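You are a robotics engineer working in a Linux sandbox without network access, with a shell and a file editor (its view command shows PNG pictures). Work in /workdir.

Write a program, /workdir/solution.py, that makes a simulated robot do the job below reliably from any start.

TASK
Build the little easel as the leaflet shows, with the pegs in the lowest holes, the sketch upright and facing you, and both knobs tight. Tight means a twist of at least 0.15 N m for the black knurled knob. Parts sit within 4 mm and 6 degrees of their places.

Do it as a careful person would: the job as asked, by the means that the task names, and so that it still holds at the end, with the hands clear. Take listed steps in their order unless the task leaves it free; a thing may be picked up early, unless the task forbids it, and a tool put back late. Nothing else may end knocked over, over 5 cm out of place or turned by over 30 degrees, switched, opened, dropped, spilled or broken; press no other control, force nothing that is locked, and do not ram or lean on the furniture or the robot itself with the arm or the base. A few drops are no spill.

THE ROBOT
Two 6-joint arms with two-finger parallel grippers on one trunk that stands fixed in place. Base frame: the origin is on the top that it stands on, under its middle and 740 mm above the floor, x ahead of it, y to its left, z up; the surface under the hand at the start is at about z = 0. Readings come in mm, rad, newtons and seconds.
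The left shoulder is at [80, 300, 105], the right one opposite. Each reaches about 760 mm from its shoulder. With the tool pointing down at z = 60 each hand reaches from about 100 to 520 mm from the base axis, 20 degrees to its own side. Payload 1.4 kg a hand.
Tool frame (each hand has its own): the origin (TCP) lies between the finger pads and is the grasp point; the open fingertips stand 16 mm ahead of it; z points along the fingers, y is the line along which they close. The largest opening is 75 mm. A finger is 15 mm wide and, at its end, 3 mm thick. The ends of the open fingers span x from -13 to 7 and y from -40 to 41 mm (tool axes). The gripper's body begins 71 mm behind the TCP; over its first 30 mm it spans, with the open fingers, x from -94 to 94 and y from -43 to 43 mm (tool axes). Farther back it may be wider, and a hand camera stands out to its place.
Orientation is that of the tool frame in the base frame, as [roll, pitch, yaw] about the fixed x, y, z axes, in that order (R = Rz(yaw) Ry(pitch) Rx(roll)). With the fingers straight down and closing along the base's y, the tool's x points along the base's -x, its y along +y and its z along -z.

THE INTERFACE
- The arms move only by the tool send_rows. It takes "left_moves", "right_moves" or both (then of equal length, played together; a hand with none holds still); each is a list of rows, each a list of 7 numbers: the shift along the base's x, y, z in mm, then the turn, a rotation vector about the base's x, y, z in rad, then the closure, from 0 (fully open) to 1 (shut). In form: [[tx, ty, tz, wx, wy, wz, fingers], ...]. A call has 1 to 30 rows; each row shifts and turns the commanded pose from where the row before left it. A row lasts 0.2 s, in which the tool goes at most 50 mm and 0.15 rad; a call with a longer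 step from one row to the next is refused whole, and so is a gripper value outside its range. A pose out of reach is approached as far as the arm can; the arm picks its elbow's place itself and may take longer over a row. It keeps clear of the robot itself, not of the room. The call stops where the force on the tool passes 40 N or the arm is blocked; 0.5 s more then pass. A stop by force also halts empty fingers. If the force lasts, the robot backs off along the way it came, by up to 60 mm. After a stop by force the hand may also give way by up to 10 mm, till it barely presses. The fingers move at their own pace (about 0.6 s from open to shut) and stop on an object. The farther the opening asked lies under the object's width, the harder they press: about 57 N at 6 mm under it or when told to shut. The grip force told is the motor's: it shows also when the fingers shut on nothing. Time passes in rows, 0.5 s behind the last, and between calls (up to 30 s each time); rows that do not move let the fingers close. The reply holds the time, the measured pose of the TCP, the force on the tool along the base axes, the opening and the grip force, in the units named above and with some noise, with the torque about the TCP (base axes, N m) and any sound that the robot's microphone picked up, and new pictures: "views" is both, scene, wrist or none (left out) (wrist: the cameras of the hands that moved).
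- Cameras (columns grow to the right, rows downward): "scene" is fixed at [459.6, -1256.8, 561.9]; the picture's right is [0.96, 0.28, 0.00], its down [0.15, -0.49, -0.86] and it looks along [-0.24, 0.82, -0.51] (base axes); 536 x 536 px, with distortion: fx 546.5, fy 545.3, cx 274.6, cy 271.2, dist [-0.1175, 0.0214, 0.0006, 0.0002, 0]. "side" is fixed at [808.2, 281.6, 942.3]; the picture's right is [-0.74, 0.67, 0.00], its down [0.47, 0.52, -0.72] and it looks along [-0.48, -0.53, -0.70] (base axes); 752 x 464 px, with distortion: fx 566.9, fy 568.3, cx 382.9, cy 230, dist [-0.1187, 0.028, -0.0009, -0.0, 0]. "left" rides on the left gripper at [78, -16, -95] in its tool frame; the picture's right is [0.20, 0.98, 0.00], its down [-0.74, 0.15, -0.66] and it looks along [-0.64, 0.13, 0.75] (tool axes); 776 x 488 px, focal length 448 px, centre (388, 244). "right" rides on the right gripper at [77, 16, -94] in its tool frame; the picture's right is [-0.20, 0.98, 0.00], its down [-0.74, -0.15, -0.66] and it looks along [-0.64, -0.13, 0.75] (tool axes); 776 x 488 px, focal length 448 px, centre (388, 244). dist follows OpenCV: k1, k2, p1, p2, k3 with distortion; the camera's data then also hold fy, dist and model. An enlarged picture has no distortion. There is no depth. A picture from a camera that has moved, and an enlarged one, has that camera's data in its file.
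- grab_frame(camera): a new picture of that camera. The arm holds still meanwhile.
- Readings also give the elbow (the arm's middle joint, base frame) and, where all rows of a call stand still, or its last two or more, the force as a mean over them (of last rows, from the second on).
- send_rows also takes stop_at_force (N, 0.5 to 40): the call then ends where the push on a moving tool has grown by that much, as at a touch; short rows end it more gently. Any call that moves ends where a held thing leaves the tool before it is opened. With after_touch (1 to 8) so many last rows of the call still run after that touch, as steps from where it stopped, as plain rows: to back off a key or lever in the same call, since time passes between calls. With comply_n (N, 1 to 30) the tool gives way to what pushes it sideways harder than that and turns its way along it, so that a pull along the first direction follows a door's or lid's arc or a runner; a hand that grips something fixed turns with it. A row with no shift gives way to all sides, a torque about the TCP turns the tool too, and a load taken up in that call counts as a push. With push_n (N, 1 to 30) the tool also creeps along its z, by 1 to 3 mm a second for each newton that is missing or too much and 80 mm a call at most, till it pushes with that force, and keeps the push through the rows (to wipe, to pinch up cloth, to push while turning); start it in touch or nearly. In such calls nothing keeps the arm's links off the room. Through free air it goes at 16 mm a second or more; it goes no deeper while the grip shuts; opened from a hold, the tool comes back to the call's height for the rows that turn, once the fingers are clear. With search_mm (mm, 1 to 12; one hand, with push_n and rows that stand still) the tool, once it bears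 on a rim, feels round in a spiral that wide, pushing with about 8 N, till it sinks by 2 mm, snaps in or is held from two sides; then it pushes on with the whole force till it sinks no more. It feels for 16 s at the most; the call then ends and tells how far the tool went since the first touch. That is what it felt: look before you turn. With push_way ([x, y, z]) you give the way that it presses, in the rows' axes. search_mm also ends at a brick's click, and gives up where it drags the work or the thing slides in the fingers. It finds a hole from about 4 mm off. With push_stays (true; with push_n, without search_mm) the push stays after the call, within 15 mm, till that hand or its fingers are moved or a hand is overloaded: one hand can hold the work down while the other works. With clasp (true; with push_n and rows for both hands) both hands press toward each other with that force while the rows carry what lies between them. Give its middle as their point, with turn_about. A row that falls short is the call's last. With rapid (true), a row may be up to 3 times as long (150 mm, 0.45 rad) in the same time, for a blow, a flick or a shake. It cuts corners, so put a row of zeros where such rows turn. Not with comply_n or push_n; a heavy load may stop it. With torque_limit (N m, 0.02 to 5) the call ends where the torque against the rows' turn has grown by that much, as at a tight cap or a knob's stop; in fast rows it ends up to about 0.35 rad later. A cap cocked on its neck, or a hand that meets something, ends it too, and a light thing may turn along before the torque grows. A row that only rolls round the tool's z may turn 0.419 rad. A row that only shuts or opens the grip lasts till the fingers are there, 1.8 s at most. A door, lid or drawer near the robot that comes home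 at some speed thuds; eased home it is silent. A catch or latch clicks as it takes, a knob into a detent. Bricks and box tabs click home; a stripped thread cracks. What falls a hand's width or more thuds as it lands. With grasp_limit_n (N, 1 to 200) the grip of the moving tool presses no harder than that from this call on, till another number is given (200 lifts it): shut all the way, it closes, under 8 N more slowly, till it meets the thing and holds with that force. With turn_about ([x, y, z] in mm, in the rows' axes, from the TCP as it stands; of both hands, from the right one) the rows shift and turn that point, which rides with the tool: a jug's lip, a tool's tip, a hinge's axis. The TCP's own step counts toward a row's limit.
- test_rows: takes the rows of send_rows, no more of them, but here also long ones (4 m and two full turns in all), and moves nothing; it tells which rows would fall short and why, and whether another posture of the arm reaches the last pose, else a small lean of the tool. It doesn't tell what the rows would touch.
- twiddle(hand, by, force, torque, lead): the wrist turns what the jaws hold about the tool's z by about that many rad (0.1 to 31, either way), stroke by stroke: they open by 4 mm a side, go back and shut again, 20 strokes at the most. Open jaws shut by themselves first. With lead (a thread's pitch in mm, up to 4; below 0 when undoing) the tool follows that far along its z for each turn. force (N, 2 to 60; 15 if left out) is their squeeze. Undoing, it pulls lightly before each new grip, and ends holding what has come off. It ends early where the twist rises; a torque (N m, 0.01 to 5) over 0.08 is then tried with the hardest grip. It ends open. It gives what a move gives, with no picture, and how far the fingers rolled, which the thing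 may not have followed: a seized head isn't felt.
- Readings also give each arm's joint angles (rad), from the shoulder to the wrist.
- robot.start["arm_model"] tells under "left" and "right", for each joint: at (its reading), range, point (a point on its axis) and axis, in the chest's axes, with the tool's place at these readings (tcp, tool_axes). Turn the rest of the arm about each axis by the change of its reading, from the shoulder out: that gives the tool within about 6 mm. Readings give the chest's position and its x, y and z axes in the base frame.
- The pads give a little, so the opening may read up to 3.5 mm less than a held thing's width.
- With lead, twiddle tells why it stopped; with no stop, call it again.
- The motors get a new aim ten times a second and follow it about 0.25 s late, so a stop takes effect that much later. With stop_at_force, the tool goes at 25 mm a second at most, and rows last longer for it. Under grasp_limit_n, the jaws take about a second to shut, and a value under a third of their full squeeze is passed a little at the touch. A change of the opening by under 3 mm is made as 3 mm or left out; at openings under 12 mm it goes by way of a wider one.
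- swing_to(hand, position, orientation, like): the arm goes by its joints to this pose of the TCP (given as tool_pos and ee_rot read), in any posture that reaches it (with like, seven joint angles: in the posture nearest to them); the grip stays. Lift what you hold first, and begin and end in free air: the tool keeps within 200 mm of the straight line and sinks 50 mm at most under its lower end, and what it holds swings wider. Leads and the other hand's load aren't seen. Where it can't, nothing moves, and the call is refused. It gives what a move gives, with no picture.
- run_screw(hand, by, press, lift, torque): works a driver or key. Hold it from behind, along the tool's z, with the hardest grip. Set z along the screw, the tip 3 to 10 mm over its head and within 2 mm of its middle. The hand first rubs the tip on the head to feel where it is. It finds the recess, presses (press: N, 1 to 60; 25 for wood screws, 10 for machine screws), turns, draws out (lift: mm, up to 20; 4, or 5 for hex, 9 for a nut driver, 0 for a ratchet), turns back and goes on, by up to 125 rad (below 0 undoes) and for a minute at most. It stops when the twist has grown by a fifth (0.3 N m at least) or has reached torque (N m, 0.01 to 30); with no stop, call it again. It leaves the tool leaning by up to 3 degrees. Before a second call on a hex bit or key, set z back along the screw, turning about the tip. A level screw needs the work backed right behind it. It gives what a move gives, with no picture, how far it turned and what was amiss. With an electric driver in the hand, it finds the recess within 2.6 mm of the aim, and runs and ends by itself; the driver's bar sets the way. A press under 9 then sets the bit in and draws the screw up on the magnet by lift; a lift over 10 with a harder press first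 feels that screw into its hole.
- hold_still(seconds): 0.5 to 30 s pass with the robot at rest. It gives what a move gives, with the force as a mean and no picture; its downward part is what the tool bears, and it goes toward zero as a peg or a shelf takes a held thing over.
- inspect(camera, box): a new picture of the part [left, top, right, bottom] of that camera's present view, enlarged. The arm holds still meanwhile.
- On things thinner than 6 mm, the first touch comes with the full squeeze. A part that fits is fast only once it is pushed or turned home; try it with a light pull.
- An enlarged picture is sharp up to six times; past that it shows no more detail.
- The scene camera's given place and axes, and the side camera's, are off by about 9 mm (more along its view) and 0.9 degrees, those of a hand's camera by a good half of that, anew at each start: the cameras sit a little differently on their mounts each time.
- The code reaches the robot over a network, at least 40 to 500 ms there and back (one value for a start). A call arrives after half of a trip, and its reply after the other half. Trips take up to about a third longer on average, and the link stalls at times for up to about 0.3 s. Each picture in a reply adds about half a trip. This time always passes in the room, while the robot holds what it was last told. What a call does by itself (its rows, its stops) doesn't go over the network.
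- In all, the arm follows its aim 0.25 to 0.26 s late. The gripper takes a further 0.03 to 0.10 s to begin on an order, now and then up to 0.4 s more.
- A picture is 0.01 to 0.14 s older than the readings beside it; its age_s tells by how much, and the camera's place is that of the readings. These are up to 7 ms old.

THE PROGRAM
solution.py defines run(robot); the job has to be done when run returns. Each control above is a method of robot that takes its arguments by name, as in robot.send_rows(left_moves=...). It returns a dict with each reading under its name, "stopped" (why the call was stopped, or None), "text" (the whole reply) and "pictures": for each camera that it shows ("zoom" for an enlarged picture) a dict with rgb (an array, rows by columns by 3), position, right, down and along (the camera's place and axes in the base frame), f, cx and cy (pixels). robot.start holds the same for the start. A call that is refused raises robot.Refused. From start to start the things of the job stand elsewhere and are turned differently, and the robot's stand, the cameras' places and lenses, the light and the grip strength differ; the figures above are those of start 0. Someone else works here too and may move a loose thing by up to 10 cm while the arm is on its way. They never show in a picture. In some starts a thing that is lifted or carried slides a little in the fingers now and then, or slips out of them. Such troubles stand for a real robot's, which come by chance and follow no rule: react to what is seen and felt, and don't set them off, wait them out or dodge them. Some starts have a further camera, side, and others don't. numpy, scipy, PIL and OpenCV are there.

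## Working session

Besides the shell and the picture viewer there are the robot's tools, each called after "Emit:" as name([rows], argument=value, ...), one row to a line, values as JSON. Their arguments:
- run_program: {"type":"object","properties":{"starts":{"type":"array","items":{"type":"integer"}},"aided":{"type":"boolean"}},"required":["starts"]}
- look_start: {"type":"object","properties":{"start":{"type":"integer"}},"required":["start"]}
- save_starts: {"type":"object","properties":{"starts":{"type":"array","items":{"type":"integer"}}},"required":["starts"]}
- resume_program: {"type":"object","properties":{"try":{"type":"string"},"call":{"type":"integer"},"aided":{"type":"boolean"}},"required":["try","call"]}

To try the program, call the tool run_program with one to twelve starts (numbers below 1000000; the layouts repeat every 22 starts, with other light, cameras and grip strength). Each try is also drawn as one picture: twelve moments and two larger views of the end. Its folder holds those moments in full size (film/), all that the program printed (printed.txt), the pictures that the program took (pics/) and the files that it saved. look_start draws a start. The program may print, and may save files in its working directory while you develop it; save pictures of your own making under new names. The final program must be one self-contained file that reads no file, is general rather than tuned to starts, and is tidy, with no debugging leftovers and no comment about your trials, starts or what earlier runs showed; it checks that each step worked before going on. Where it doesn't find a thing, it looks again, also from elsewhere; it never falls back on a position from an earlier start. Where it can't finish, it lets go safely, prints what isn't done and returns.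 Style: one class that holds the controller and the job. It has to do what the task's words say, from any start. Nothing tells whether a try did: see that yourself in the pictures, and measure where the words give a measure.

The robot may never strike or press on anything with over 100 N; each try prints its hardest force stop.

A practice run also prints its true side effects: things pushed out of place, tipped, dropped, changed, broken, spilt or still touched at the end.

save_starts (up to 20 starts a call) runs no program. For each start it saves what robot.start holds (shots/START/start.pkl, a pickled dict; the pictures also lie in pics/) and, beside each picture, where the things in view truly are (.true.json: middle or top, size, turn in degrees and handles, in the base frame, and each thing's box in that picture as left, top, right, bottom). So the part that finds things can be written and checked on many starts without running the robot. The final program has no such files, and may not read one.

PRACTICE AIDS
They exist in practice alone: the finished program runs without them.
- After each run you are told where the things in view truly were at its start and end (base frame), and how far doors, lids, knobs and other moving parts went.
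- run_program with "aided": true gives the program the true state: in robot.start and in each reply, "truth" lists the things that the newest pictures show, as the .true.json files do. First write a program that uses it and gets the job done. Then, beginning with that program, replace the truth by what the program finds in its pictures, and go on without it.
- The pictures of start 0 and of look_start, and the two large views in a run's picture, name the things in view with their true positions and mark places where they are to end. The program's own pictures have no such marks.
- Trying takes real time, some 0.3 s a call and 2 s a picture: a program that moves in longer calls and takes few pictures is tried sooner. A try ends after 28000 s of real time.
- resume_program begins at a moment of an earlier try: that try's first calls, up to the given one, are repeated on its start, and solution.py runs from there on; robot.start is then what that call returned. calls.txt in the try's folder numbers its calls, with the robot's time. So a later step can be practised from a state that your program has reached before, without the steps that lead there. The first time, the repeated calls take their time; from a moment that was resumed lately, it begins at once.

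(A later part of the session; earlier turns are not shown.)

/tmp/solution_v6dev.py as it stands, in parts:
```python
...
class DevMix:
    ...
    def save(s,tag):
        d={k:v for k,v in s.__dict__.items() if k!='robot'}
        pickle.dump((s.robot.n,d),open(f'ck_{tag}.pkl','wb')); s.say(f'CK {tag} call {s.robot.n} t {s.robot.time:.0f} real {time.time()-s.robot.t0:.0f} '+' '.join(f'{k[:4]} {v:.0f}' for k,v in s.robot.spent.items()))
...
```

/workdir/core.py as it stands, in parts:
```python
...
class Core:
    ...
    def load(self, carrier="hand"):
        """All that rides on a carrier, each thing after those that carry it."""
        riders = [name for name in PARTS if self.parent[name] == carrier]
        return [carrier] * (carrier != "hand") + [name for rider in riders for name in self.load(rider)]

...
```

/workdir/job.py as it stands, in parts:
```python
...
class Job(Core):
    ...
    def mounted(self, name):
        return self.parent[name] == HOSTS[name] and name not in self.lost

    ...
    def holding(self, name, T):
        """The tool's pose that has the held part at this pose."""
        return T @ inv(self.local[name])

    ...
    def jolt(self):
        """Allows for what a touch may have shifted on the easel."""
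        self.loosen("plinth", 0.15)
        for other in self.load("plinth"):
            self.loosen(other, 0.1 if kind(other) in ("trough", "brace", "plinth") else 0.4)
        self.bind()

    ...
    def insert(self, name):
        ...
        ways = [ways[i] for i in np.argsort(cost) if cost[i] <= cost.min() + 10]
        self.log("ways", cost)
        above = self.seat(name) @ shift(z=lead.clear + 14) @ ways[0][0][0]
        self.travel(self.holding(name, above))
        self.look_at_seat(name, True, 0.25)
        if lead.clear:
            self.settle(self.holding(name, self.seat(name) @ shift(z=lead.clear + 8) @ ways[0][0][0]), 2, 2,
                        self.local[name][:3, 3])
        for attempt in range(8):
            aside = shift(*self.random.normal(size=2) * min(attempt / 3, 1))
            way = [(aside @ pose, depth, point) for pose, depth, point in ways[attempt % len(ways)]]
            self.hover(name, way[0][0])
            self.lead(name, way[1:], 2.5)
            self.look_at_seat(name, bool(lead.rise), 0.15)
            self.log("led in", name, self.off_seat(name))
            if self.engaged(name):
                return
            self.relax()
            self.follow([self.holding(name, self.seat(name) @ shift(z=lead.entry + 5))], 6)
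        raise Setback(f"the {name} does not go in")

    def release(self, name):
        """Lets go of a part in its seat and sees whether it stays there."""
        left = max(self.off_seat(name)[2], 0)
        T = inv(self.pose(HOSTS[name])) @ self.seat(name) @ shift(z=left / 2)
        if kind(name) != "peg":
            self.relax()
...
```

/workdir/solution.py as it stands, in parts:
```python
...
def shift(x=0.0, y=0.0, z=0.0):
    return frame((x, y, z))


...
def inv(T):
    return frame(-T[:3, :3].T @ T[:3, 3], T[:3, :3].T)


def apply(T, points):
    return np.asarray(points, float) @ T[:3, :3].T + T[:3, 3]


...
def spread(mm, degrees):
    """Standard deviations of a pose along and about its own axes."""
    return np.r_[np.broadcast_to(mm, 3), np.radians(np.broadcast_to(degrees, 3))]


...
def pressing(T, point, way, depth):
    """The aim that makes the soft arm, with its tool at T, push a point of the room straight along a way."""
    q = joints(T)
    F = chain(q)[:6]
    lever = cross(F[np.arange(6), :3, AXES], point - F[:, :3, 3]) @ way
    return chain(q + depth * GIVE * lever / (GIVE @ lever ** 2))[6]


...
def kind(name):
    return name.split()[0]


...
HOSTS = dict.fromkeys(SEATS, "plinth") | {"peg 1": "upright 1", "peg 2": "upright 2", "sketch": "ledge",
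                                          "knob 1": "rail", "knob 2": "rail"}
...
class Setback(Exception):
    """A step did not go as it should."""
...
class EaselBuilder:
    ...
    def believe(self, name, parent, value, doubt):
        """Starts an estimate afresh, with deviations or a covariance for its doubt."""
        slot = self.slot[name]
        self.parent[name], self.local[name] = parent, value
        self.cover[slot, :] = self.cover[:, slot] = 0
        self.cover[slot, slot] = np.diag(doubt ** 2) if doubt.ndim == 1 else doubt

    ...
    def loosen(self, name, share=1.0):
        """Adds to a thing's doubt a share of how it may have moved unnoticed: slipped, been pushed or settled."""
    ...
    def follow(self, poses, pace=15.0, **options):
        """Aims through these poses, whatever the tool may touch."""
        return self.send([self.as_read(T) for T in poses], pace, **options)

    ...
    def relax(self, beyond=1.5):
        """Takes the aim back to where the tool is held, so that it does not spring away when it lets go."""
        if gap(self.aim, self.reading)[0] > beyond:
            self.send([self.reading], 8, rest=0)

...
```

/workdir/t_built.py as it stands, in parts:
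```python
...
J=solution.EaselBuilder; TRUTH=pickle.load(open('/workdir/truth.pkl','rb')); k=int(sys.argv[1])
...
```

```bash
cd /workdir && ls runs/034_start119/pics | grep png | tr '\n' ' ' | cut -c1-3000; python3 - <<'E'
from PIL import Image, ImageDraw
import glob,re
fs=sorted(glob.glob('runs/034_start119/pics/*.png'))
print(len(fs))
import json
sel=[f for f in fs if 'zoom' not in f][-32:]
sel=sel[::2][:16]
W=Image.new('RGB',(4*388,4*244))
for i,f in enumerate(sel):
    im=Image.open(f).convert('RGB').resize((388,244)); ImageDraw.Draw(im).text((3,3),f.split('/')[-1],fill=(255,255,0)); W.paste(im,(i%4*388,i//4*244))
W.save('/tmp/m119.png')
E
sed -n 495,530p job.py; sed -n 385,436p job.py; grep -n "def face_robot" -A 22 job.py
```

```text
000_left.png 000_right.png 000_scene.png 000_side.png 004_right.png 005_scene.png 006_side.png 007_right.png 010_right.png 013_right.png 015_right.png 018_right.png 019_zoom.png 020_zoom.png 023_right.png 026_right.png 028_right.png 030_scene.png 031_side.png 032_right.png 035_right.png 037_right.png 046_right.png 047_zoom.png 048_zoom.png 053_right.png 054_zoom.png 055_zoom.png 059_right.png 062_right.png 067_right.png 071_right.png 072_zoom.png 074_zoom.png 075_zoom.png 076_zoom.png 079_right.png 081_right.png 095_right.png 098_right.png 100_right.png 110_right.png 111_zoom.png 112_zoom.png 115_right.png 116_zoom.png 117_zoom.png 120_right.png 124_right.png 128_right.png 129_zoom.png 130_zoom.png 134_right.png 136_right.png 148_right.png 149_zoom.png 150_zoom.png 152_right.png 153_zoom.png 154_zoom.png 158_right.png 160_right.png 167_right.png 168_zoom.png 169_zoom.png 175_right.png 177_zoom.png 178_zoom.png 181_right.png 184_right.png 188_right.png 194_right.png 195_zoom.png 196_zoom.png 199_right.png 203_right.png 206_right.png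 213_right.png 214_zoom.png 215_zoom.png 218_right.png 221_right.png 225_right.png 230_right.png 231_zoom.png 232_zoom.png 235_right.png 238_right.png 242_right.png 247_right.png 248_zoom.png 249_zoom.png 252_right.png 256_right.png 259_right.png 265_right.png 266_zoom.png 267_zoom.png 271_right.png 274_right.png 277_right.png 282_right.png 283_zoom.png 284_zoom.png 288_right.png 291_right.png 294_right.png 299_right.png 300_zoom.png 301_zoom.png 305_right.png 308_right.png 311_right.png 318_right.png 319_zoom.png 320_zoom.png 322_right.png 323_zoom.png 324_zoom.png 329_right.png 330_zoom.png 331_zoom.png 
122
        if name in KNOBS:
            self.swing(name, inv(self.local[name]), 0, -span, 8)
        self.release(name)

    def mend(self, name):
        """Has a second look at a part that seems not to sit right, and helps it home."""
        self.confirm(name)
        if self.sits(name):
            return
        self.mends[name] += 1
        self.log("MEND", name, self.off_seat(name))
        if kind(name) == "peg":
            self.nudge(name, 55 * Z, -Z, self.off_seat(name)[2] + 1)
        elif name == "clamp" and (self.mends[name] != 3 or self.pinned(name)):
            beside = apply(self.relation("clamp", "sketch")[0], 100 * Z)[0] - 19
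            way = -X * np.copysign(1, beside) * (-1 if self.mends[name] == 2 and abs(beside) < 1.5 else 1)
            self.nudge("sketch", 15 * Y + 58 * Z - 3 * way, way, 3.2 + 0.58 * abs(beside))
            self.loosen(name)
        elif not self.pinned(name):
            return self.mount_part(name)
        self.regard(name)

    def poke(self, name, point, way, end=None, sag=0):
        """The tool's pose on a part for pushing a point of it along a way with the shut fingers.

        The hand has room to sag by so many mm on its way in, and room at the pose that the part is to end in."""
        T = self.pose(name)
        R = Rotation.random(12000, random_state=self.random).as_matrix()
        R = R[R[:, :, 2] @ way > (0.57 if kind(name) == "peg" else 0.34)]
        tips = R @ corners(-7, 4.5, -3.3, 3.3, 16, 16).T
        ahead = way @ tips
        weight = np.exp(ahead - ahead.max(1, keepdims=True))
        touch = (tips * weight[:, None]).sum(2) / weight.sum(1, keepdims=True)
        G = np.tile(np.eye(4), (len(R), 1, 1))
        G[:, :3] = np.concatenate([R, (point - touch - np.outer(ahead.max(1) - touch @ way, way))[:, :, None]], axis=2)
        poses = np.stack([T @ frame(6 * way * (end is None)) @ G, T @ frame(-10 * way) @ G @ shift(z=-25),
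        for number in range(3):
            self.settle(self.holding(name, self.seat(name) @ pose), 1.0, 2, tip)
            self.look_at_seat(name, number == 0)
            miss = (inv(self.seat(name)) @ self.pose(name) - pose)[:3, 3]
            self.log("hover", name, miss)
            if np.linalg.norm(miss * [1, 1, 0.6]) < 1.5:
                break
        self.settle(self.holding(name, self.seat(name) @ pose), 1.0, 1, tip)

    def lead(self, name, way, pace, **options):
        """Moves the held part along a way like that of lead_in, and allows for what its touch may have shifted."""
        seat = self.seat(name)
        self.follow([pressing(self.holding(name, seat @ pose), apply(seat @ pose, point), -seat[:3, 2], depth)
                     for pose, depth, point in way], pace, **options)
        self.jolt()

    def jolt(self):
        """Allows for what a touch may have shifted on the easel."""
        self.loosen("plinth", 0.15)
        for other in self.load("plinth"):
            self.loosen(other, 0.1 if kind(other) in ("trough", "brace", "plinth") else 0.4)
        self.bind()

    def bind(self):
        """Takes in that the uprights run through the holes of the bars that are on."""
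        for (name, (height, play)), (number, y) in product(BARS.items(), enumerate(POSTS, 1)):
            if self.mounted(name):
                T, hole = self.relation(f"upright {number}", name)[0], np.array([0, y, height])
                A = adjoint(frame(-hole))[:2] / play
                self.absorb(f"upright {number}", name, shift(*-apply(T, hole)[:2]) @ T, A.T @ A)

    def push_home(self, name):
        """Pushes a part that has found its way in down to its seat, wiggling it where it sticks."""
        before, stalls = np.inf, 0
        floor = shift(z=9 * (name == "clamp" and not self.mends[name]))
        for _ in range(12):
            now = inv(self.seat(name) @ floor) @ self.pose(name)
            left = now[2, 3]
            stalls += left > before - 2
            if left < 1.4 + 0.6 * stalls or stalls > 3 or not self.engaged(name):
                break
            before, goal = left, frame(now[:3, 3] * max(1 - LEADS[kind(name)].stroke / left, 0))
            wiggle, way = 0.7 * stalls + (kind(name) == "peg"), []
            for share in np.arange(1, 13) / 12:
                aside = wiggle * (share < 1) * np.array([np.cos(4 * np.pi * share), np.sin(4 * np.pi * share)])
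                pose = frame(between(now, goal, share)[:3, 3], between(now, goal, min(3 * share, 1))[:3, :3])
                way.append((floor @ shift(*aside) @ pose, 2 * (stalls > 0 or pose[2, 3] < 0.5), np.zeros(3)))
            self.relax()
            self.lead(name, way, 6, **{"stop_at_force": 22} if name == "ledge" else {})
            self.look_at_seat(name, name in ("ledge", "clamp"), 0.15)
            self.log("pushed", name, self.off_seat(name))

810:    def face_robot(self):
811-        """Swivels the easel by pushes near its plinth's corners till it faces the robot."""
812-        for _ in range(12):
813-            if self.askew(self.pose("plinth")) < ASKEW:
814-                return
815-            G, point, way, pivot, angle = self.best_shove()
816-            self.log("shove", pivot, angle, self.askew(self.pose("plinth")))
817-            self.approach("plinth", G, way)
818-            for _ in range(angle // 15):
819-                if not self.shove(G, point, way, pivot):
820-                    break
821-            self.relax(15)
822-            self.go(frame(self.pose("plinth")[:3, :3] @ (-10 * way)) @ self.pose("hand") @ shift(z=-30))
823-            if self.unseen:
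824-                self.confirm("plinth")
825-        raise Setback("the easel does not come round to face the robot")
826-
827-    # ------------------------------------------------------------ the whole job
828-
829-    def make_room(self, name):
830-        """Slides the easel to where the arm can fit this part and those that follow."""
831-        names, front = next(stage for stage in STAGES if name in stage[0])
832-        if kind(name) == "upright" and abs(self.pose(name)[2, 1]) > 0.7:
```

View /tmp/m119.png

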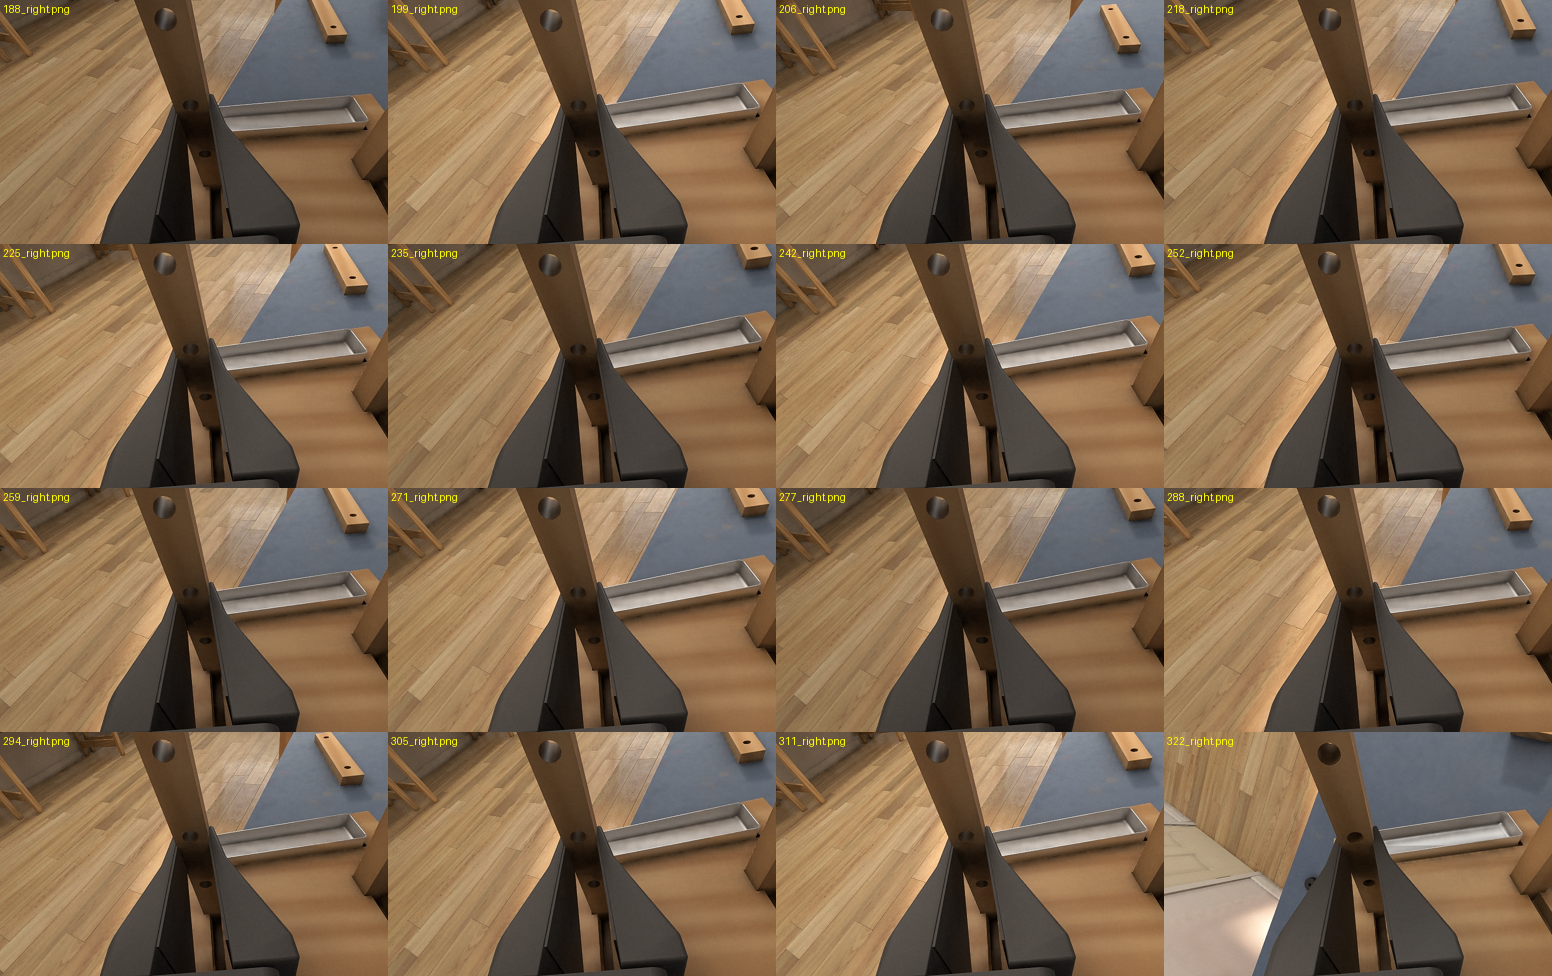

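```bash
cd /workdir && python3 - <<'E'
from PIL import Image, ImageDraw
import glob,json
def mont(sel,out):
    W=Image.new('RGB',(4*388,((len(sel)+3)//4)*244))
    for i,f in enumerate(sel):
        im=Image.open(f).convert('RGB').resize((388,244)); ImageDraw.Draw(im).text((3,3),f.split('/')[-1],fill=(255,255,0)); W.paste(im,(i%4*388,i//4*244))
    W.save(out)
p='runs/034_start119/pics/'
mont([p+x+'.png' for x in '148_right 152_right 158_right 160_right 167_right 168_zoom 175_right 177_zoom 181_right 184_right 194_right 195_zoom'.split()],'/tmp/a.png')
for x in '158 160 167 175 181 184 188 194 199 203 206 213 218 221 225'.split():
    j=json.load(open(p+x+'_right.json')); print(x,[round(v) for v in j['position']],[round(v,2) for v in j['along']])
import re
fs=sorted(glob.glob('runs/034_start130/pics/*_right.png'),key=lambda f:int(re.findall(r'/(\d+)_',f)[-1]))
mont(fs[-40:-4][::2][:20],'/tmp/b.png')
E
sed -n 1,12p core.py; grep -n "def note" -A 22 core.py; grep -n "def relax" -A 12 core.py; grep -n "def pursue" -A 32 core.py; grep -n "def lay" -A 10 core.py;  cat t_built.py | head -40
```

```text
158 [214, -462, 119] [0.92, -0.15, -0.36]
160 [225, -463, 85] [0.92, -0.14, -0.35]
167 [416, -225, 262] [0.24, -0.3, -0.93]
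175 [415, -215, 248] [0.3, -0.41, -0.86]
181 [399, -206, 218] [0.37, -0.47, -0.8]
184 [394, -192, 205] [0.41, -0.53, -0.75]
188 [393, -187, 198] [0.43, -0.55, -0.71]
194 [380, -200, 187] [0.48, -0.52, -0.71]
199 [377, -198, 190] [0.51, -0.51, -0.69]
203 [378, -202, 188] [0.5, -0.5, -0.71]
206 [379, -183, 189] [0.51, -0.56, -0.65]
213 [391, -204, 189] [0.46, -0.51, -0.73]
218 [397, -207, 186] [0.43, -0.51, -0.74]
221 [395, -204, 193] [0.46, -0.52, -0.72]
225 [390, -196, 188] [0.49, -0.56, -0.67]
from contextlib import suppress
from itertools import pairwise, product
from things import *


class Setback(Exception):
    """A step did not go as it should."""


class Failure(Exception):
    """The job cannot be finished."""

45:    def note(self, reply):
46-        self.reading = frame(reply["right_tool_pos"], Rotation.from_euler("xyz", reply["right_ee_rot"]).as_matrix())
47-        self.width = max(reply["right_gripper_width"], 0.0)
48-        return reply
49-
50-    def believe(self, name, parent, value, doubt):
51-        """Starts an estimate afresh, with deviations or a covariance for its doubt."""
52-        slot = self.slot[name]
53-        self.parent[name], self.local[name] = parent, value
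54-        self.cover[slot, :] = self.cover[:, slot] = 0
55-        self.cover[slot, slot] = np.diag(doubt ** 2) if doubt.ndim == 1 else doubt
56-
57-    def lay(self, name, T, mm, degrees):
58-        """Starts afresh the estimate of a thing that lies on the table."""
59-        self.believe(name, None, T, room_doubt(name, T, [mm, mm, 0.3], [0.1, 0.1, degrees]))
60-
61-    def loosen(self, name, share=1.0):
62-        """Adds to a thing's doubt a share of how it may have moved unnoticed: slipped, been pushed or settled."""
63-        parent, T = self.parent[name], self.local[name]
64-        if parent == "hand":
65-            A = adjoint(inv(T)) * spread([4, 0.3, 4], [0.8, 6, 0.8])
66-            doubt = A @ A.T
67-        elif parent is None:
621:    def relax(self, beyond=1.5):
622-        """Takes the aim back to where the tool is held, so that it does not spring away when it lets go."""
623-        if gap(self.aim, self.reading)[0] > beyond:
624-            self.send([self.reading], 8, rest=0)
625-
626-    def spread_to(self, width):
627-        """Sets the opening in mm that the fingers take during the next move."""
628-        self.closure = float(np.clip(1 - width / 75, 0, 1))
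629-
630-    def grip(self, width, force=200):
631-        """Opens or shuts to a width in mm, with no more than a force in N."""
632-        self.spread_to(width)
633-        self.send([], 1, grasp_limit_n=force)
57:    def lay(self, name, T, mm, degrees):
58-        """Starts afresh the estimate of a thing that lies on the table."""
59-        self.believe(name, None, T, room_doubt(name, T, [mm, mm, 0.3], [0.1, 0.1, degrees]))
60-
61-    def loosen(self, name, share=1.0):
62-        """Adds to a thing's doubt a share of how it may have moved unnoticed: slipped, been pushed or settled."""
63-        parent, T = self.parent[name], self.local[name]
64-        if parent == "hand":
65-            A = adjoint(inv(T)) * spread([4, 0.3, 4], [0.8, 6, 0.8])
66-            doubt = A @ A.T
67-        elif parent is None:
"""Offline run of the built solution.py with perfect seeing and gripping."""
import sys; sys.path.insert(0,'/workdir')
from fake import *
import solution
J=solution.EaselBuilder; TRUTH=pickle.load(open('/workdir/truth.pkl','rb')); k=int(sys.argv[1])
J.study=lambda s,view,names:{n:1 for n in names}; J.orient=lambda s,v:None; J.find_leaflet=lambda s:None; J.sight_easel=lambda s:True
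J.shut=lambda s,name,w:s.grip(w)
def locate(s):
    if s.lost:
        for n,T in true_poses(TRUTH[k%22]).items(): s.believe(n,None,T,spread([3,3,.3],[.1,.1,2]))
        s.lost.clear(); s.lay('leaflet',s.pose('holder')@flat(-240,-625,0),5,2)
J.locate=locate
def stroke(s,name,G,start,end,pace,old=J.stroke):
    s.spread_to(30); s.spread_to=lambda w:None
    try: old(s,name,G,start,end,pace)
    finally: del s.spread_to
    return s.off_seat(name)[2]<-6.4
J.stroke=stroke
os.makedirs('/tmp/fk/b',exist_ok=True); os.chdir('/tmp/fk/b'); f=Fake(k); del f.start['truth']; solution.run(f); print('rows',f.rows)
```

View /tmp/a.png

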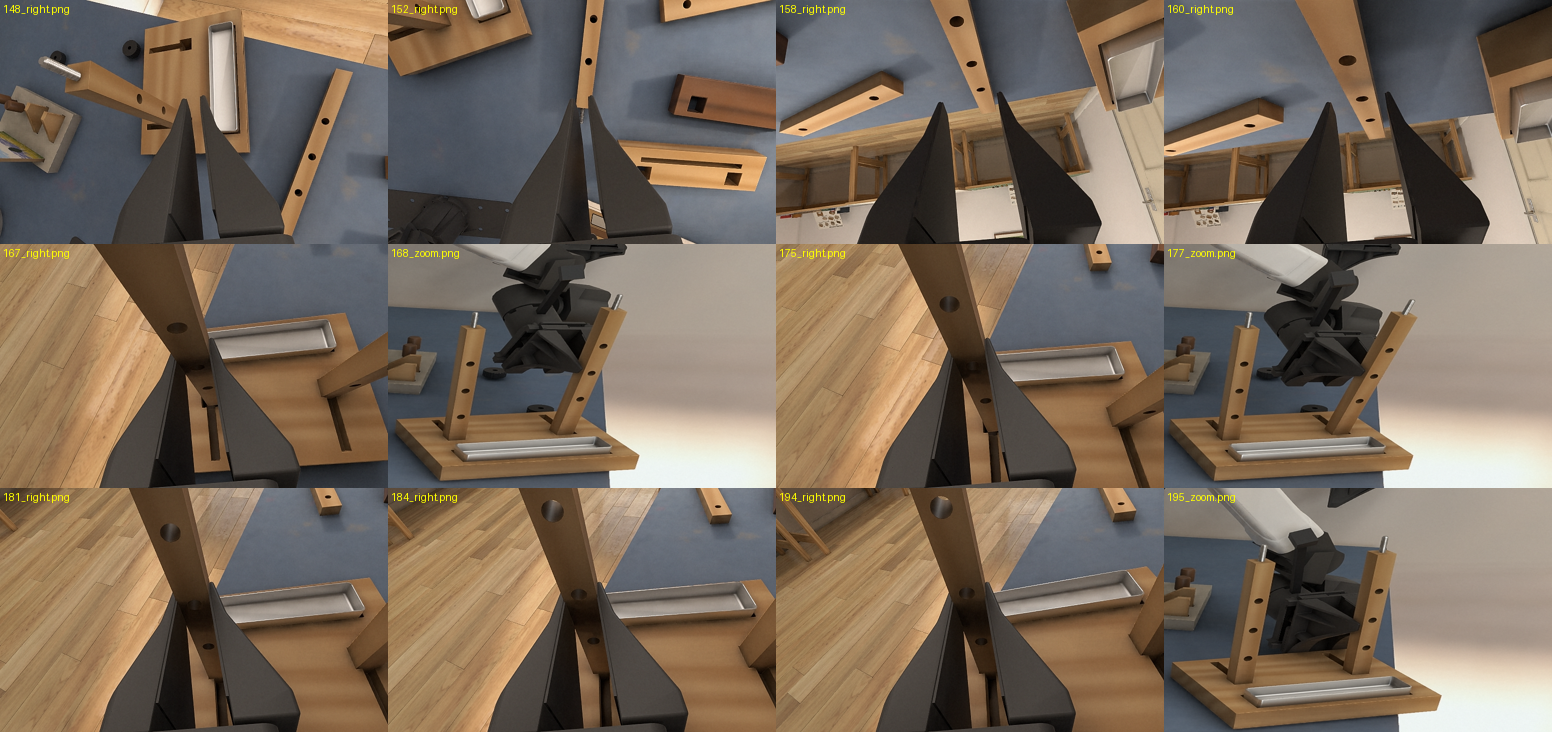

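View /tmp/b.png

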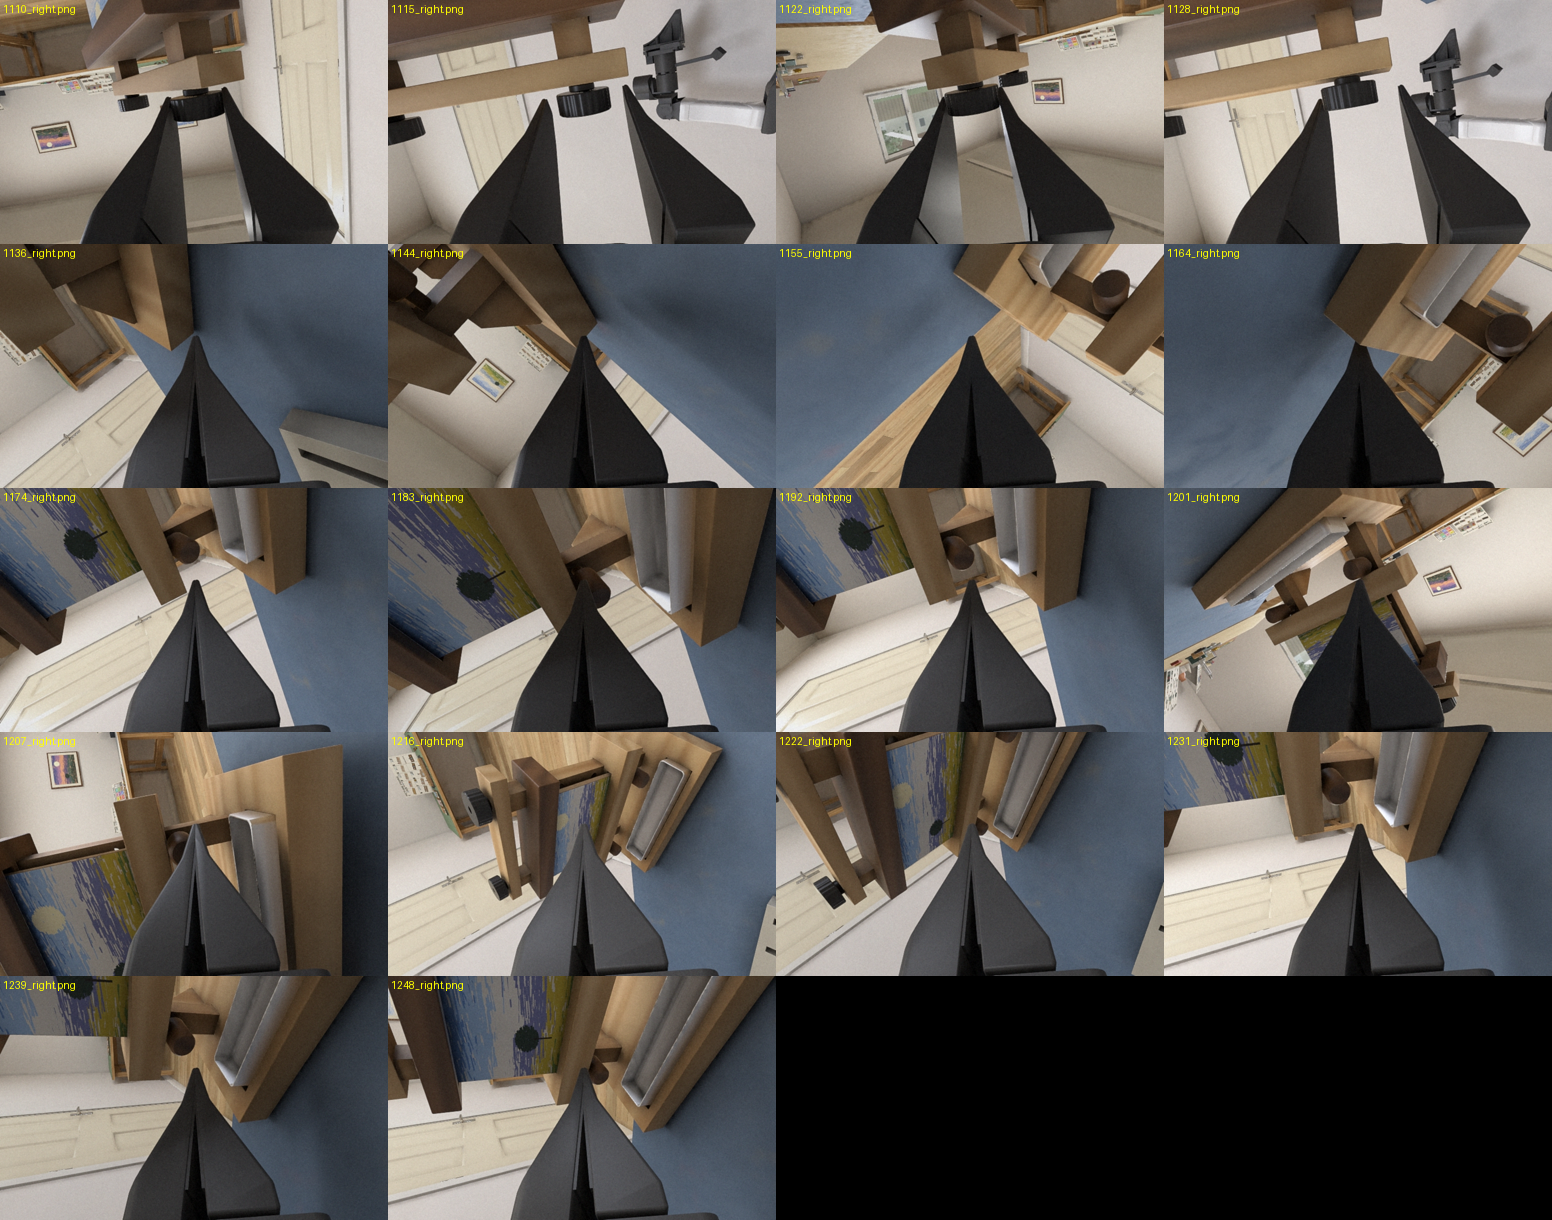

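```bash
cd /workdir && cp solution.py old/v7/solution_tested.py && python3 - <<'E'
s=open('job.py').read()
def sub(a,b):
    global s
    assert s.count(a)==1,(s.count(a),a)
    s=s.replace(a,b)
sub('return self.parent[name] == HOSTS[name] and name not in self.lost','return name in HOSTS and self.parent[name] == HOSTS[name] and name not in self.lost')
sub('''        """Moves the held part along a way like that of lead_in, and allows for what its touch may have shifted."""
        seat = self.seat(name)
        self.follow([pressing(self.holding(name, seat @ pose), apply(seat @ pose, point), -seat[:3, 2], depth)
                     for pose, depth, point in way], pace, **options)
        self.jolt()
''','''        """Moves the held part along a way like that of lead_in; tells whether it was stopped."""
        seat = self.seat(name)
        stopped = self.follow([pressing(self.holding(name, seat @ pose), apply(seat @ pose, point), -seat[:3, 2], depth)
                               for pose, depth, point in way], pace, **options)
        self.jolt()
        return bool(stopped)
''')
sub('''        for attempt in range(8):
            aside = shift(''','''        stops = 0
        for attempt in range(8):
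            aside = shift(''')
sub('''            self.lead(name, way[1:], 2.5)
''','''            stops += self.lead(name, way[1:], 2.5)
''')
sub('''            if self.engaged(name):
                return
            self.relax()
            self.follow([self.holding(name, self.seat(name) @ shift(z=lead.entry + 5))], 6)
''','''            if self.engaged(name):
                return
            if stops > 1 and kind(name) == "upright":
                # One that can be pushed no further has slid in the fingers unseen, and stands in its hole already.
                self.believe(name, "hand", inv(self.pose("hand")) @ self.seat(name), spread([2, 2, 5], 2))
                self.loosen("plinth")
                self.release(name)
                raise Setback(f"the {name} has slid in the fingers")
            self.relax()
            self.follow([self.holding(name, self.seat(name) @ shift(z=lead.entry + 5))], 6)
''')
open('job.py','w').write(s)
t=open('t_built.py').read()
t=t.replace("os.makedirs('/tmp/fk/b'","""mode=sys.argv[2]; state={'stops':0,'blind':0}
if mode=='wedge':
    def lead(s,name,way,pace,old=J.lead,**o):
        r=old(s,name,way,pace,**o)
        if name=='upright 2' and state['stops']<2: state['stops']+=1; state['deny']=True; return True
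        return r
    def engaged(s,name,old=J.engaged):
        return False if state.pop('deny',False) else old(s,name)
    J.lead=lead; J.engaged=engaged
if mode=='blind':
    def mount_part(s,name,old=J.mount_part):
        old(s,name)
        if name=='upright 2' and not state['blind']: state['blind']=1; raise solution.Setback('test')
    def regard(s,name,old=J.regard):
        if name=='plinth' and 0<state['blind']<4: state['blind']+=1; return [0.1]
        return old(s,name)
    def locate2(s,old=locate):
        if state['blind']: print('lost',list(s.lost)); s.lost.clear()
        else: old(s)
    J.mount_part=mount_part; J.regard=regard; J.locate=locate2
os.makedirs('/tmp/fk/b'""")
open('t_fail.py','w').write(t)
E
python3 build.py; diff old/v7/solution_tested.py solution.py; grep -n "def pursue" -A 34 solution.py; grep -n "def survey" -A 34 solution.py
export OMP_NUM_THREADS=1
(timeout 170 python3 t_built.py 9 > /tmp/t1.txt 2>&1 &); (timeout 170 python3 t_fail.py 9 wedge > /tmp/t2.txt 2>&1 &); timeout 170 python3 t_fail.py 9 blind > /tmp/t3.txt 2>&1; sleep 10; tail -n 12 /tmp/t1.txt /tmp/t2.txt /tmp/t3.txt
```

```text
2299 lines
1491c1491
<         return self.parent[name] == HOSTS[name] and name not in self.lost
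---
>         return name in HOSTS and self.parent[name] == HOSTS[name] and name not in self.lost
1755c1755
<         """Moves the held part along a way like that of lead_in, and allows for what its touch may have shifted."""
---
>         """Moves the held part along a way like that of lead_in; tells whether it was stopped."""
1757,1758c1757,1758
<         self.follow([pressing(self.holding(name, seat @ pose), apply(seat @ pose, point), -seat[:3, 2], depth)
<                      for pose, depth, point in way], pace, **options)
---
>         stopped = self.follow([pressing(self.holding(name, seat @ pose), apply(seat @ pose, point), -seat[:3, 2], depth)
>                                for pose, depth, point in way], pace, **options)
1759a1760
>         return bool(stopped)
1815a1817
>         stops = 0
1820c1822
<             self.lead(name, way[1:], 2.5)
---
>             stops += self.lead(name, way[1:], 2.5)
1823a1826,1831
>             if stops > 1 and kind(name) == "upright":
>                 # One that can be pushed no further has slid in the fingers unseen, and stands in its hole already.
>                 self.believe(name, "hand", inv(self.pose("hand")) @ self.seat(name), spread([2, 2, 5], 2))
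>                 self.loosen("plinth")
>                 self.release(name)
>                 raise Setback(f"the {name} has slid in the fingers")
1409:    def pursue(self):
1410-        """Looks for lost things round where they were last seen."""
1411-        for name, attempt in product(PARTS, range(3)):
1412-            if self.lost.get(name) is not None:
1413-                area = corners(-130, 130, -130, 130, 0, 20) + self.lost[name] * [1, 1, 0]
1414-                self.behold(area, Z + np.r_[self.random.normal(size=2), 0] * attempt / 3)
1415-                if attempt == 2 and name in self.lost:
1416-                    self.lost[name] = None
1417-
1418-    def behold(self, points, toward, skip=()):
1419-        """Looks at these points of the room from about that side."""
1420-        self.withdraw()
1421-        self.travel(self.viewpoint(points, toward, skip), 35)
1422-        self.seek(self.picture("right"))
1423-
1424-    def calibrate(self):
1425-        """Sees the things from several sides, which shows where the cameras are and how the arm errs."""
1426-        for camera in list(self.fixed):
1427-            before = self.cover.copy(), dict(self.local)
1428-            view = self.picture(camera, np.r_[self.outline("plinth"), self.outline("holder")])
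1429-            self.orient(view)
1430-            shares = self.study(view, self.known())
1431-            if sum(share > 0.75 for share in shares.values()) < max(len(shares) / 2, 2):
1432-                self.cover, self.local = before
1433-                self.fixed.remove(camera)
1434-        for name, angle in (("plinth", 0), ("plinth", 120), ("holder", -60)):
1435-            self.behold(self.outline(name), apply(turn(Z, angle), [0.6, 0, 1]), [name])
1436-        self.find_leaflet()
1437-        self.calibrated = True
1438-
1439-    def regard(self, name):
1440-        """Looks at a part with every camera; gives the shares of its edges that they show."""
1441-        names = self.company(name)
1442-        looks = [self.look(names)] + [self.look(names, camera, self.outline(name)) for camera in self.fixed]
1443-        return [shares[name] for shares in looks if name in shares]
1395:    def survey(self, pan):
1396-        """Looks over the table, stretch by stretch, till nothing is lost."""
1397-        for q in SURVEY[[1, 0, 2, 3, 4, 5]]:
1398-            q = q + np.radians([pan + heading(self.pose("holder")), 0, 0, 0, 0, 0])
1399-            if self.lost and self.clearance(q, self.obstacles(), self.width, self.carried())[0] > 20:
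1400-                self.travel(chain(q)[6], 35)
1401-                self.seek(self.picture("right"))
1402-            if "holder" in self.lost:
1403-                self.pursue()
1404-            if "holder" in self.lost:
1405-                break
1406-            if "leaflet" in self.lost:
1407-                self.find_leaflet()
1408-
1409-    def pursue(self):
1410-        """Looks for lost things round where they were last seen."""
1411-        for name, attempt in product(PARTS, range(3)):
1412-            if self.lost.get(name) is not None:
1413-                area = corners(-130, 130, -130, 130, 0, 20) + self.lost[name] * [1, 1, 0]
1414-                self.behold(area, Z + np.r_[self.random.normal(size=2), 0] * attempt / 3)
1415-                if attempt == 2 and name in self.lost:
1416-                    self.lost[name] = None
1417-
1418-    def behold(self, points, toward, skip=()):
1419-        """Looks at these points of the room from about that side."""
1420-        self.withdraw()
1421-        self.travel(self.viewpoint(points, toward, skip), 35)
1422-        self.seek(self.picture("right"))
1423-
1424-    def calibrate(self):
1425-        """Sees the things from several sides, which shows where the cameras are and how the arm errs."""
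1426-        for camera in list(self.fixed):
1427-            before = self.cover.copy(), dict(self.local)
1428-            view = self.picture(camera, np.r_[self.outline("plinth"), self.outline("holder")])
1429-            self.orient(view)
==> /tmp/t1.txt <==

==> /tmp/t2.txt <==

==> /tmp/t3.txt <==
```

```bash
cd /workdir && nproc; uptime; ps -eo pid,pcpu,etime,cmd --sort=-pcpu | head -5 | cut -c1-150
python3 - <<'E'
t=open('t_fail.py').read()
t=t.replace("os.makedirs('/tmp/fk/b'","""import time; t0=time.time()
def secure(s,name,old=J.secure):
    old(s,name); print('secured',name,round(time.time()-t0))
    if mode!='full' and name=='brace 1': os._exit(0)
J.secure=secure
os.makedirs('/tmp/fk/b'""")
open('t_fail.py','w').write(t)
E
export OMP_NUM_THREADS=1
(timeout 100 python3 -u t_fail.py 9 wedge > /tmp/t2.txt 2>&1 &); timeout 100 python3 -u t_fail.py 9 blind > /tmp/t3.txt 2>&1; sleep 3; (timeout 300 python3 -u t_fail.py 9 full > /tmp/t1.txt 2>&1 &); tail -n 14 /tmp/t2.txt /tmp/t3.txt
```

```text
2
 07:02:08 up 23:05,  0 users,  load average: 2.93, 1.88, 1.04
  PID %CPU     ELAPSED CMD
27966  0.8    01:18:35 [kdamond.0]
    1  0.4    23:05:58 /process_api --firecracker-init --addr 0.0.0.0:2024 --max-ws-buffer-size 32768 --block-local-connections --log-vsock-port 5002 
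28719  0.0       46:51 [kworker/1:2-events]
==> /tmp/t2.txt <==
secured trough 5
secured upright 1 15
setback: the upright 2 has slid in the fingers
secured trough 20
secured upright 1 20
secured upright 2 20

==> /tmp/t3.txt <==
secured trough 4
secured upright 1 13
setback: test
lost []
setback: the plinth is not where it should be
lost ['plinth']
lost []
secured trough 19
secured upright 1 19
secured upright 2 19
secured brace 1 29
```

```bash
cd /workdir && for i in $(seq 50); do grep -q rows /tmp/t1.txt && break; sleep 4; done; tail -n 3 /tmp/t2.txt; tail -n 4 /tmp/t1.txt; grep -nE "open\(|pickle|self\.log|truth|import " solution.py; grep -c "^class " solution.py; grep -n "^class " solution.py; python3 -m py_compile solution.py && echo compiles
```

```text
secured upright 1 20
secured upright 2 20
secured brace 1 32
secured knob 2 96
secured knob 1 96
the easel is built
rows 4310
7:from collections import namedtuple
8:from contextlib import suppress
9:from itertools import pairwise, product
11:import cv2
12:import numpy as np
13:from scipy.spatial import ConvexHull
14:from scipy.spatial.transform import Rotation
3
746:class Setback(Exception):
750:class Failure(Exception):
754:class EaselBuilder:
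compiles
```

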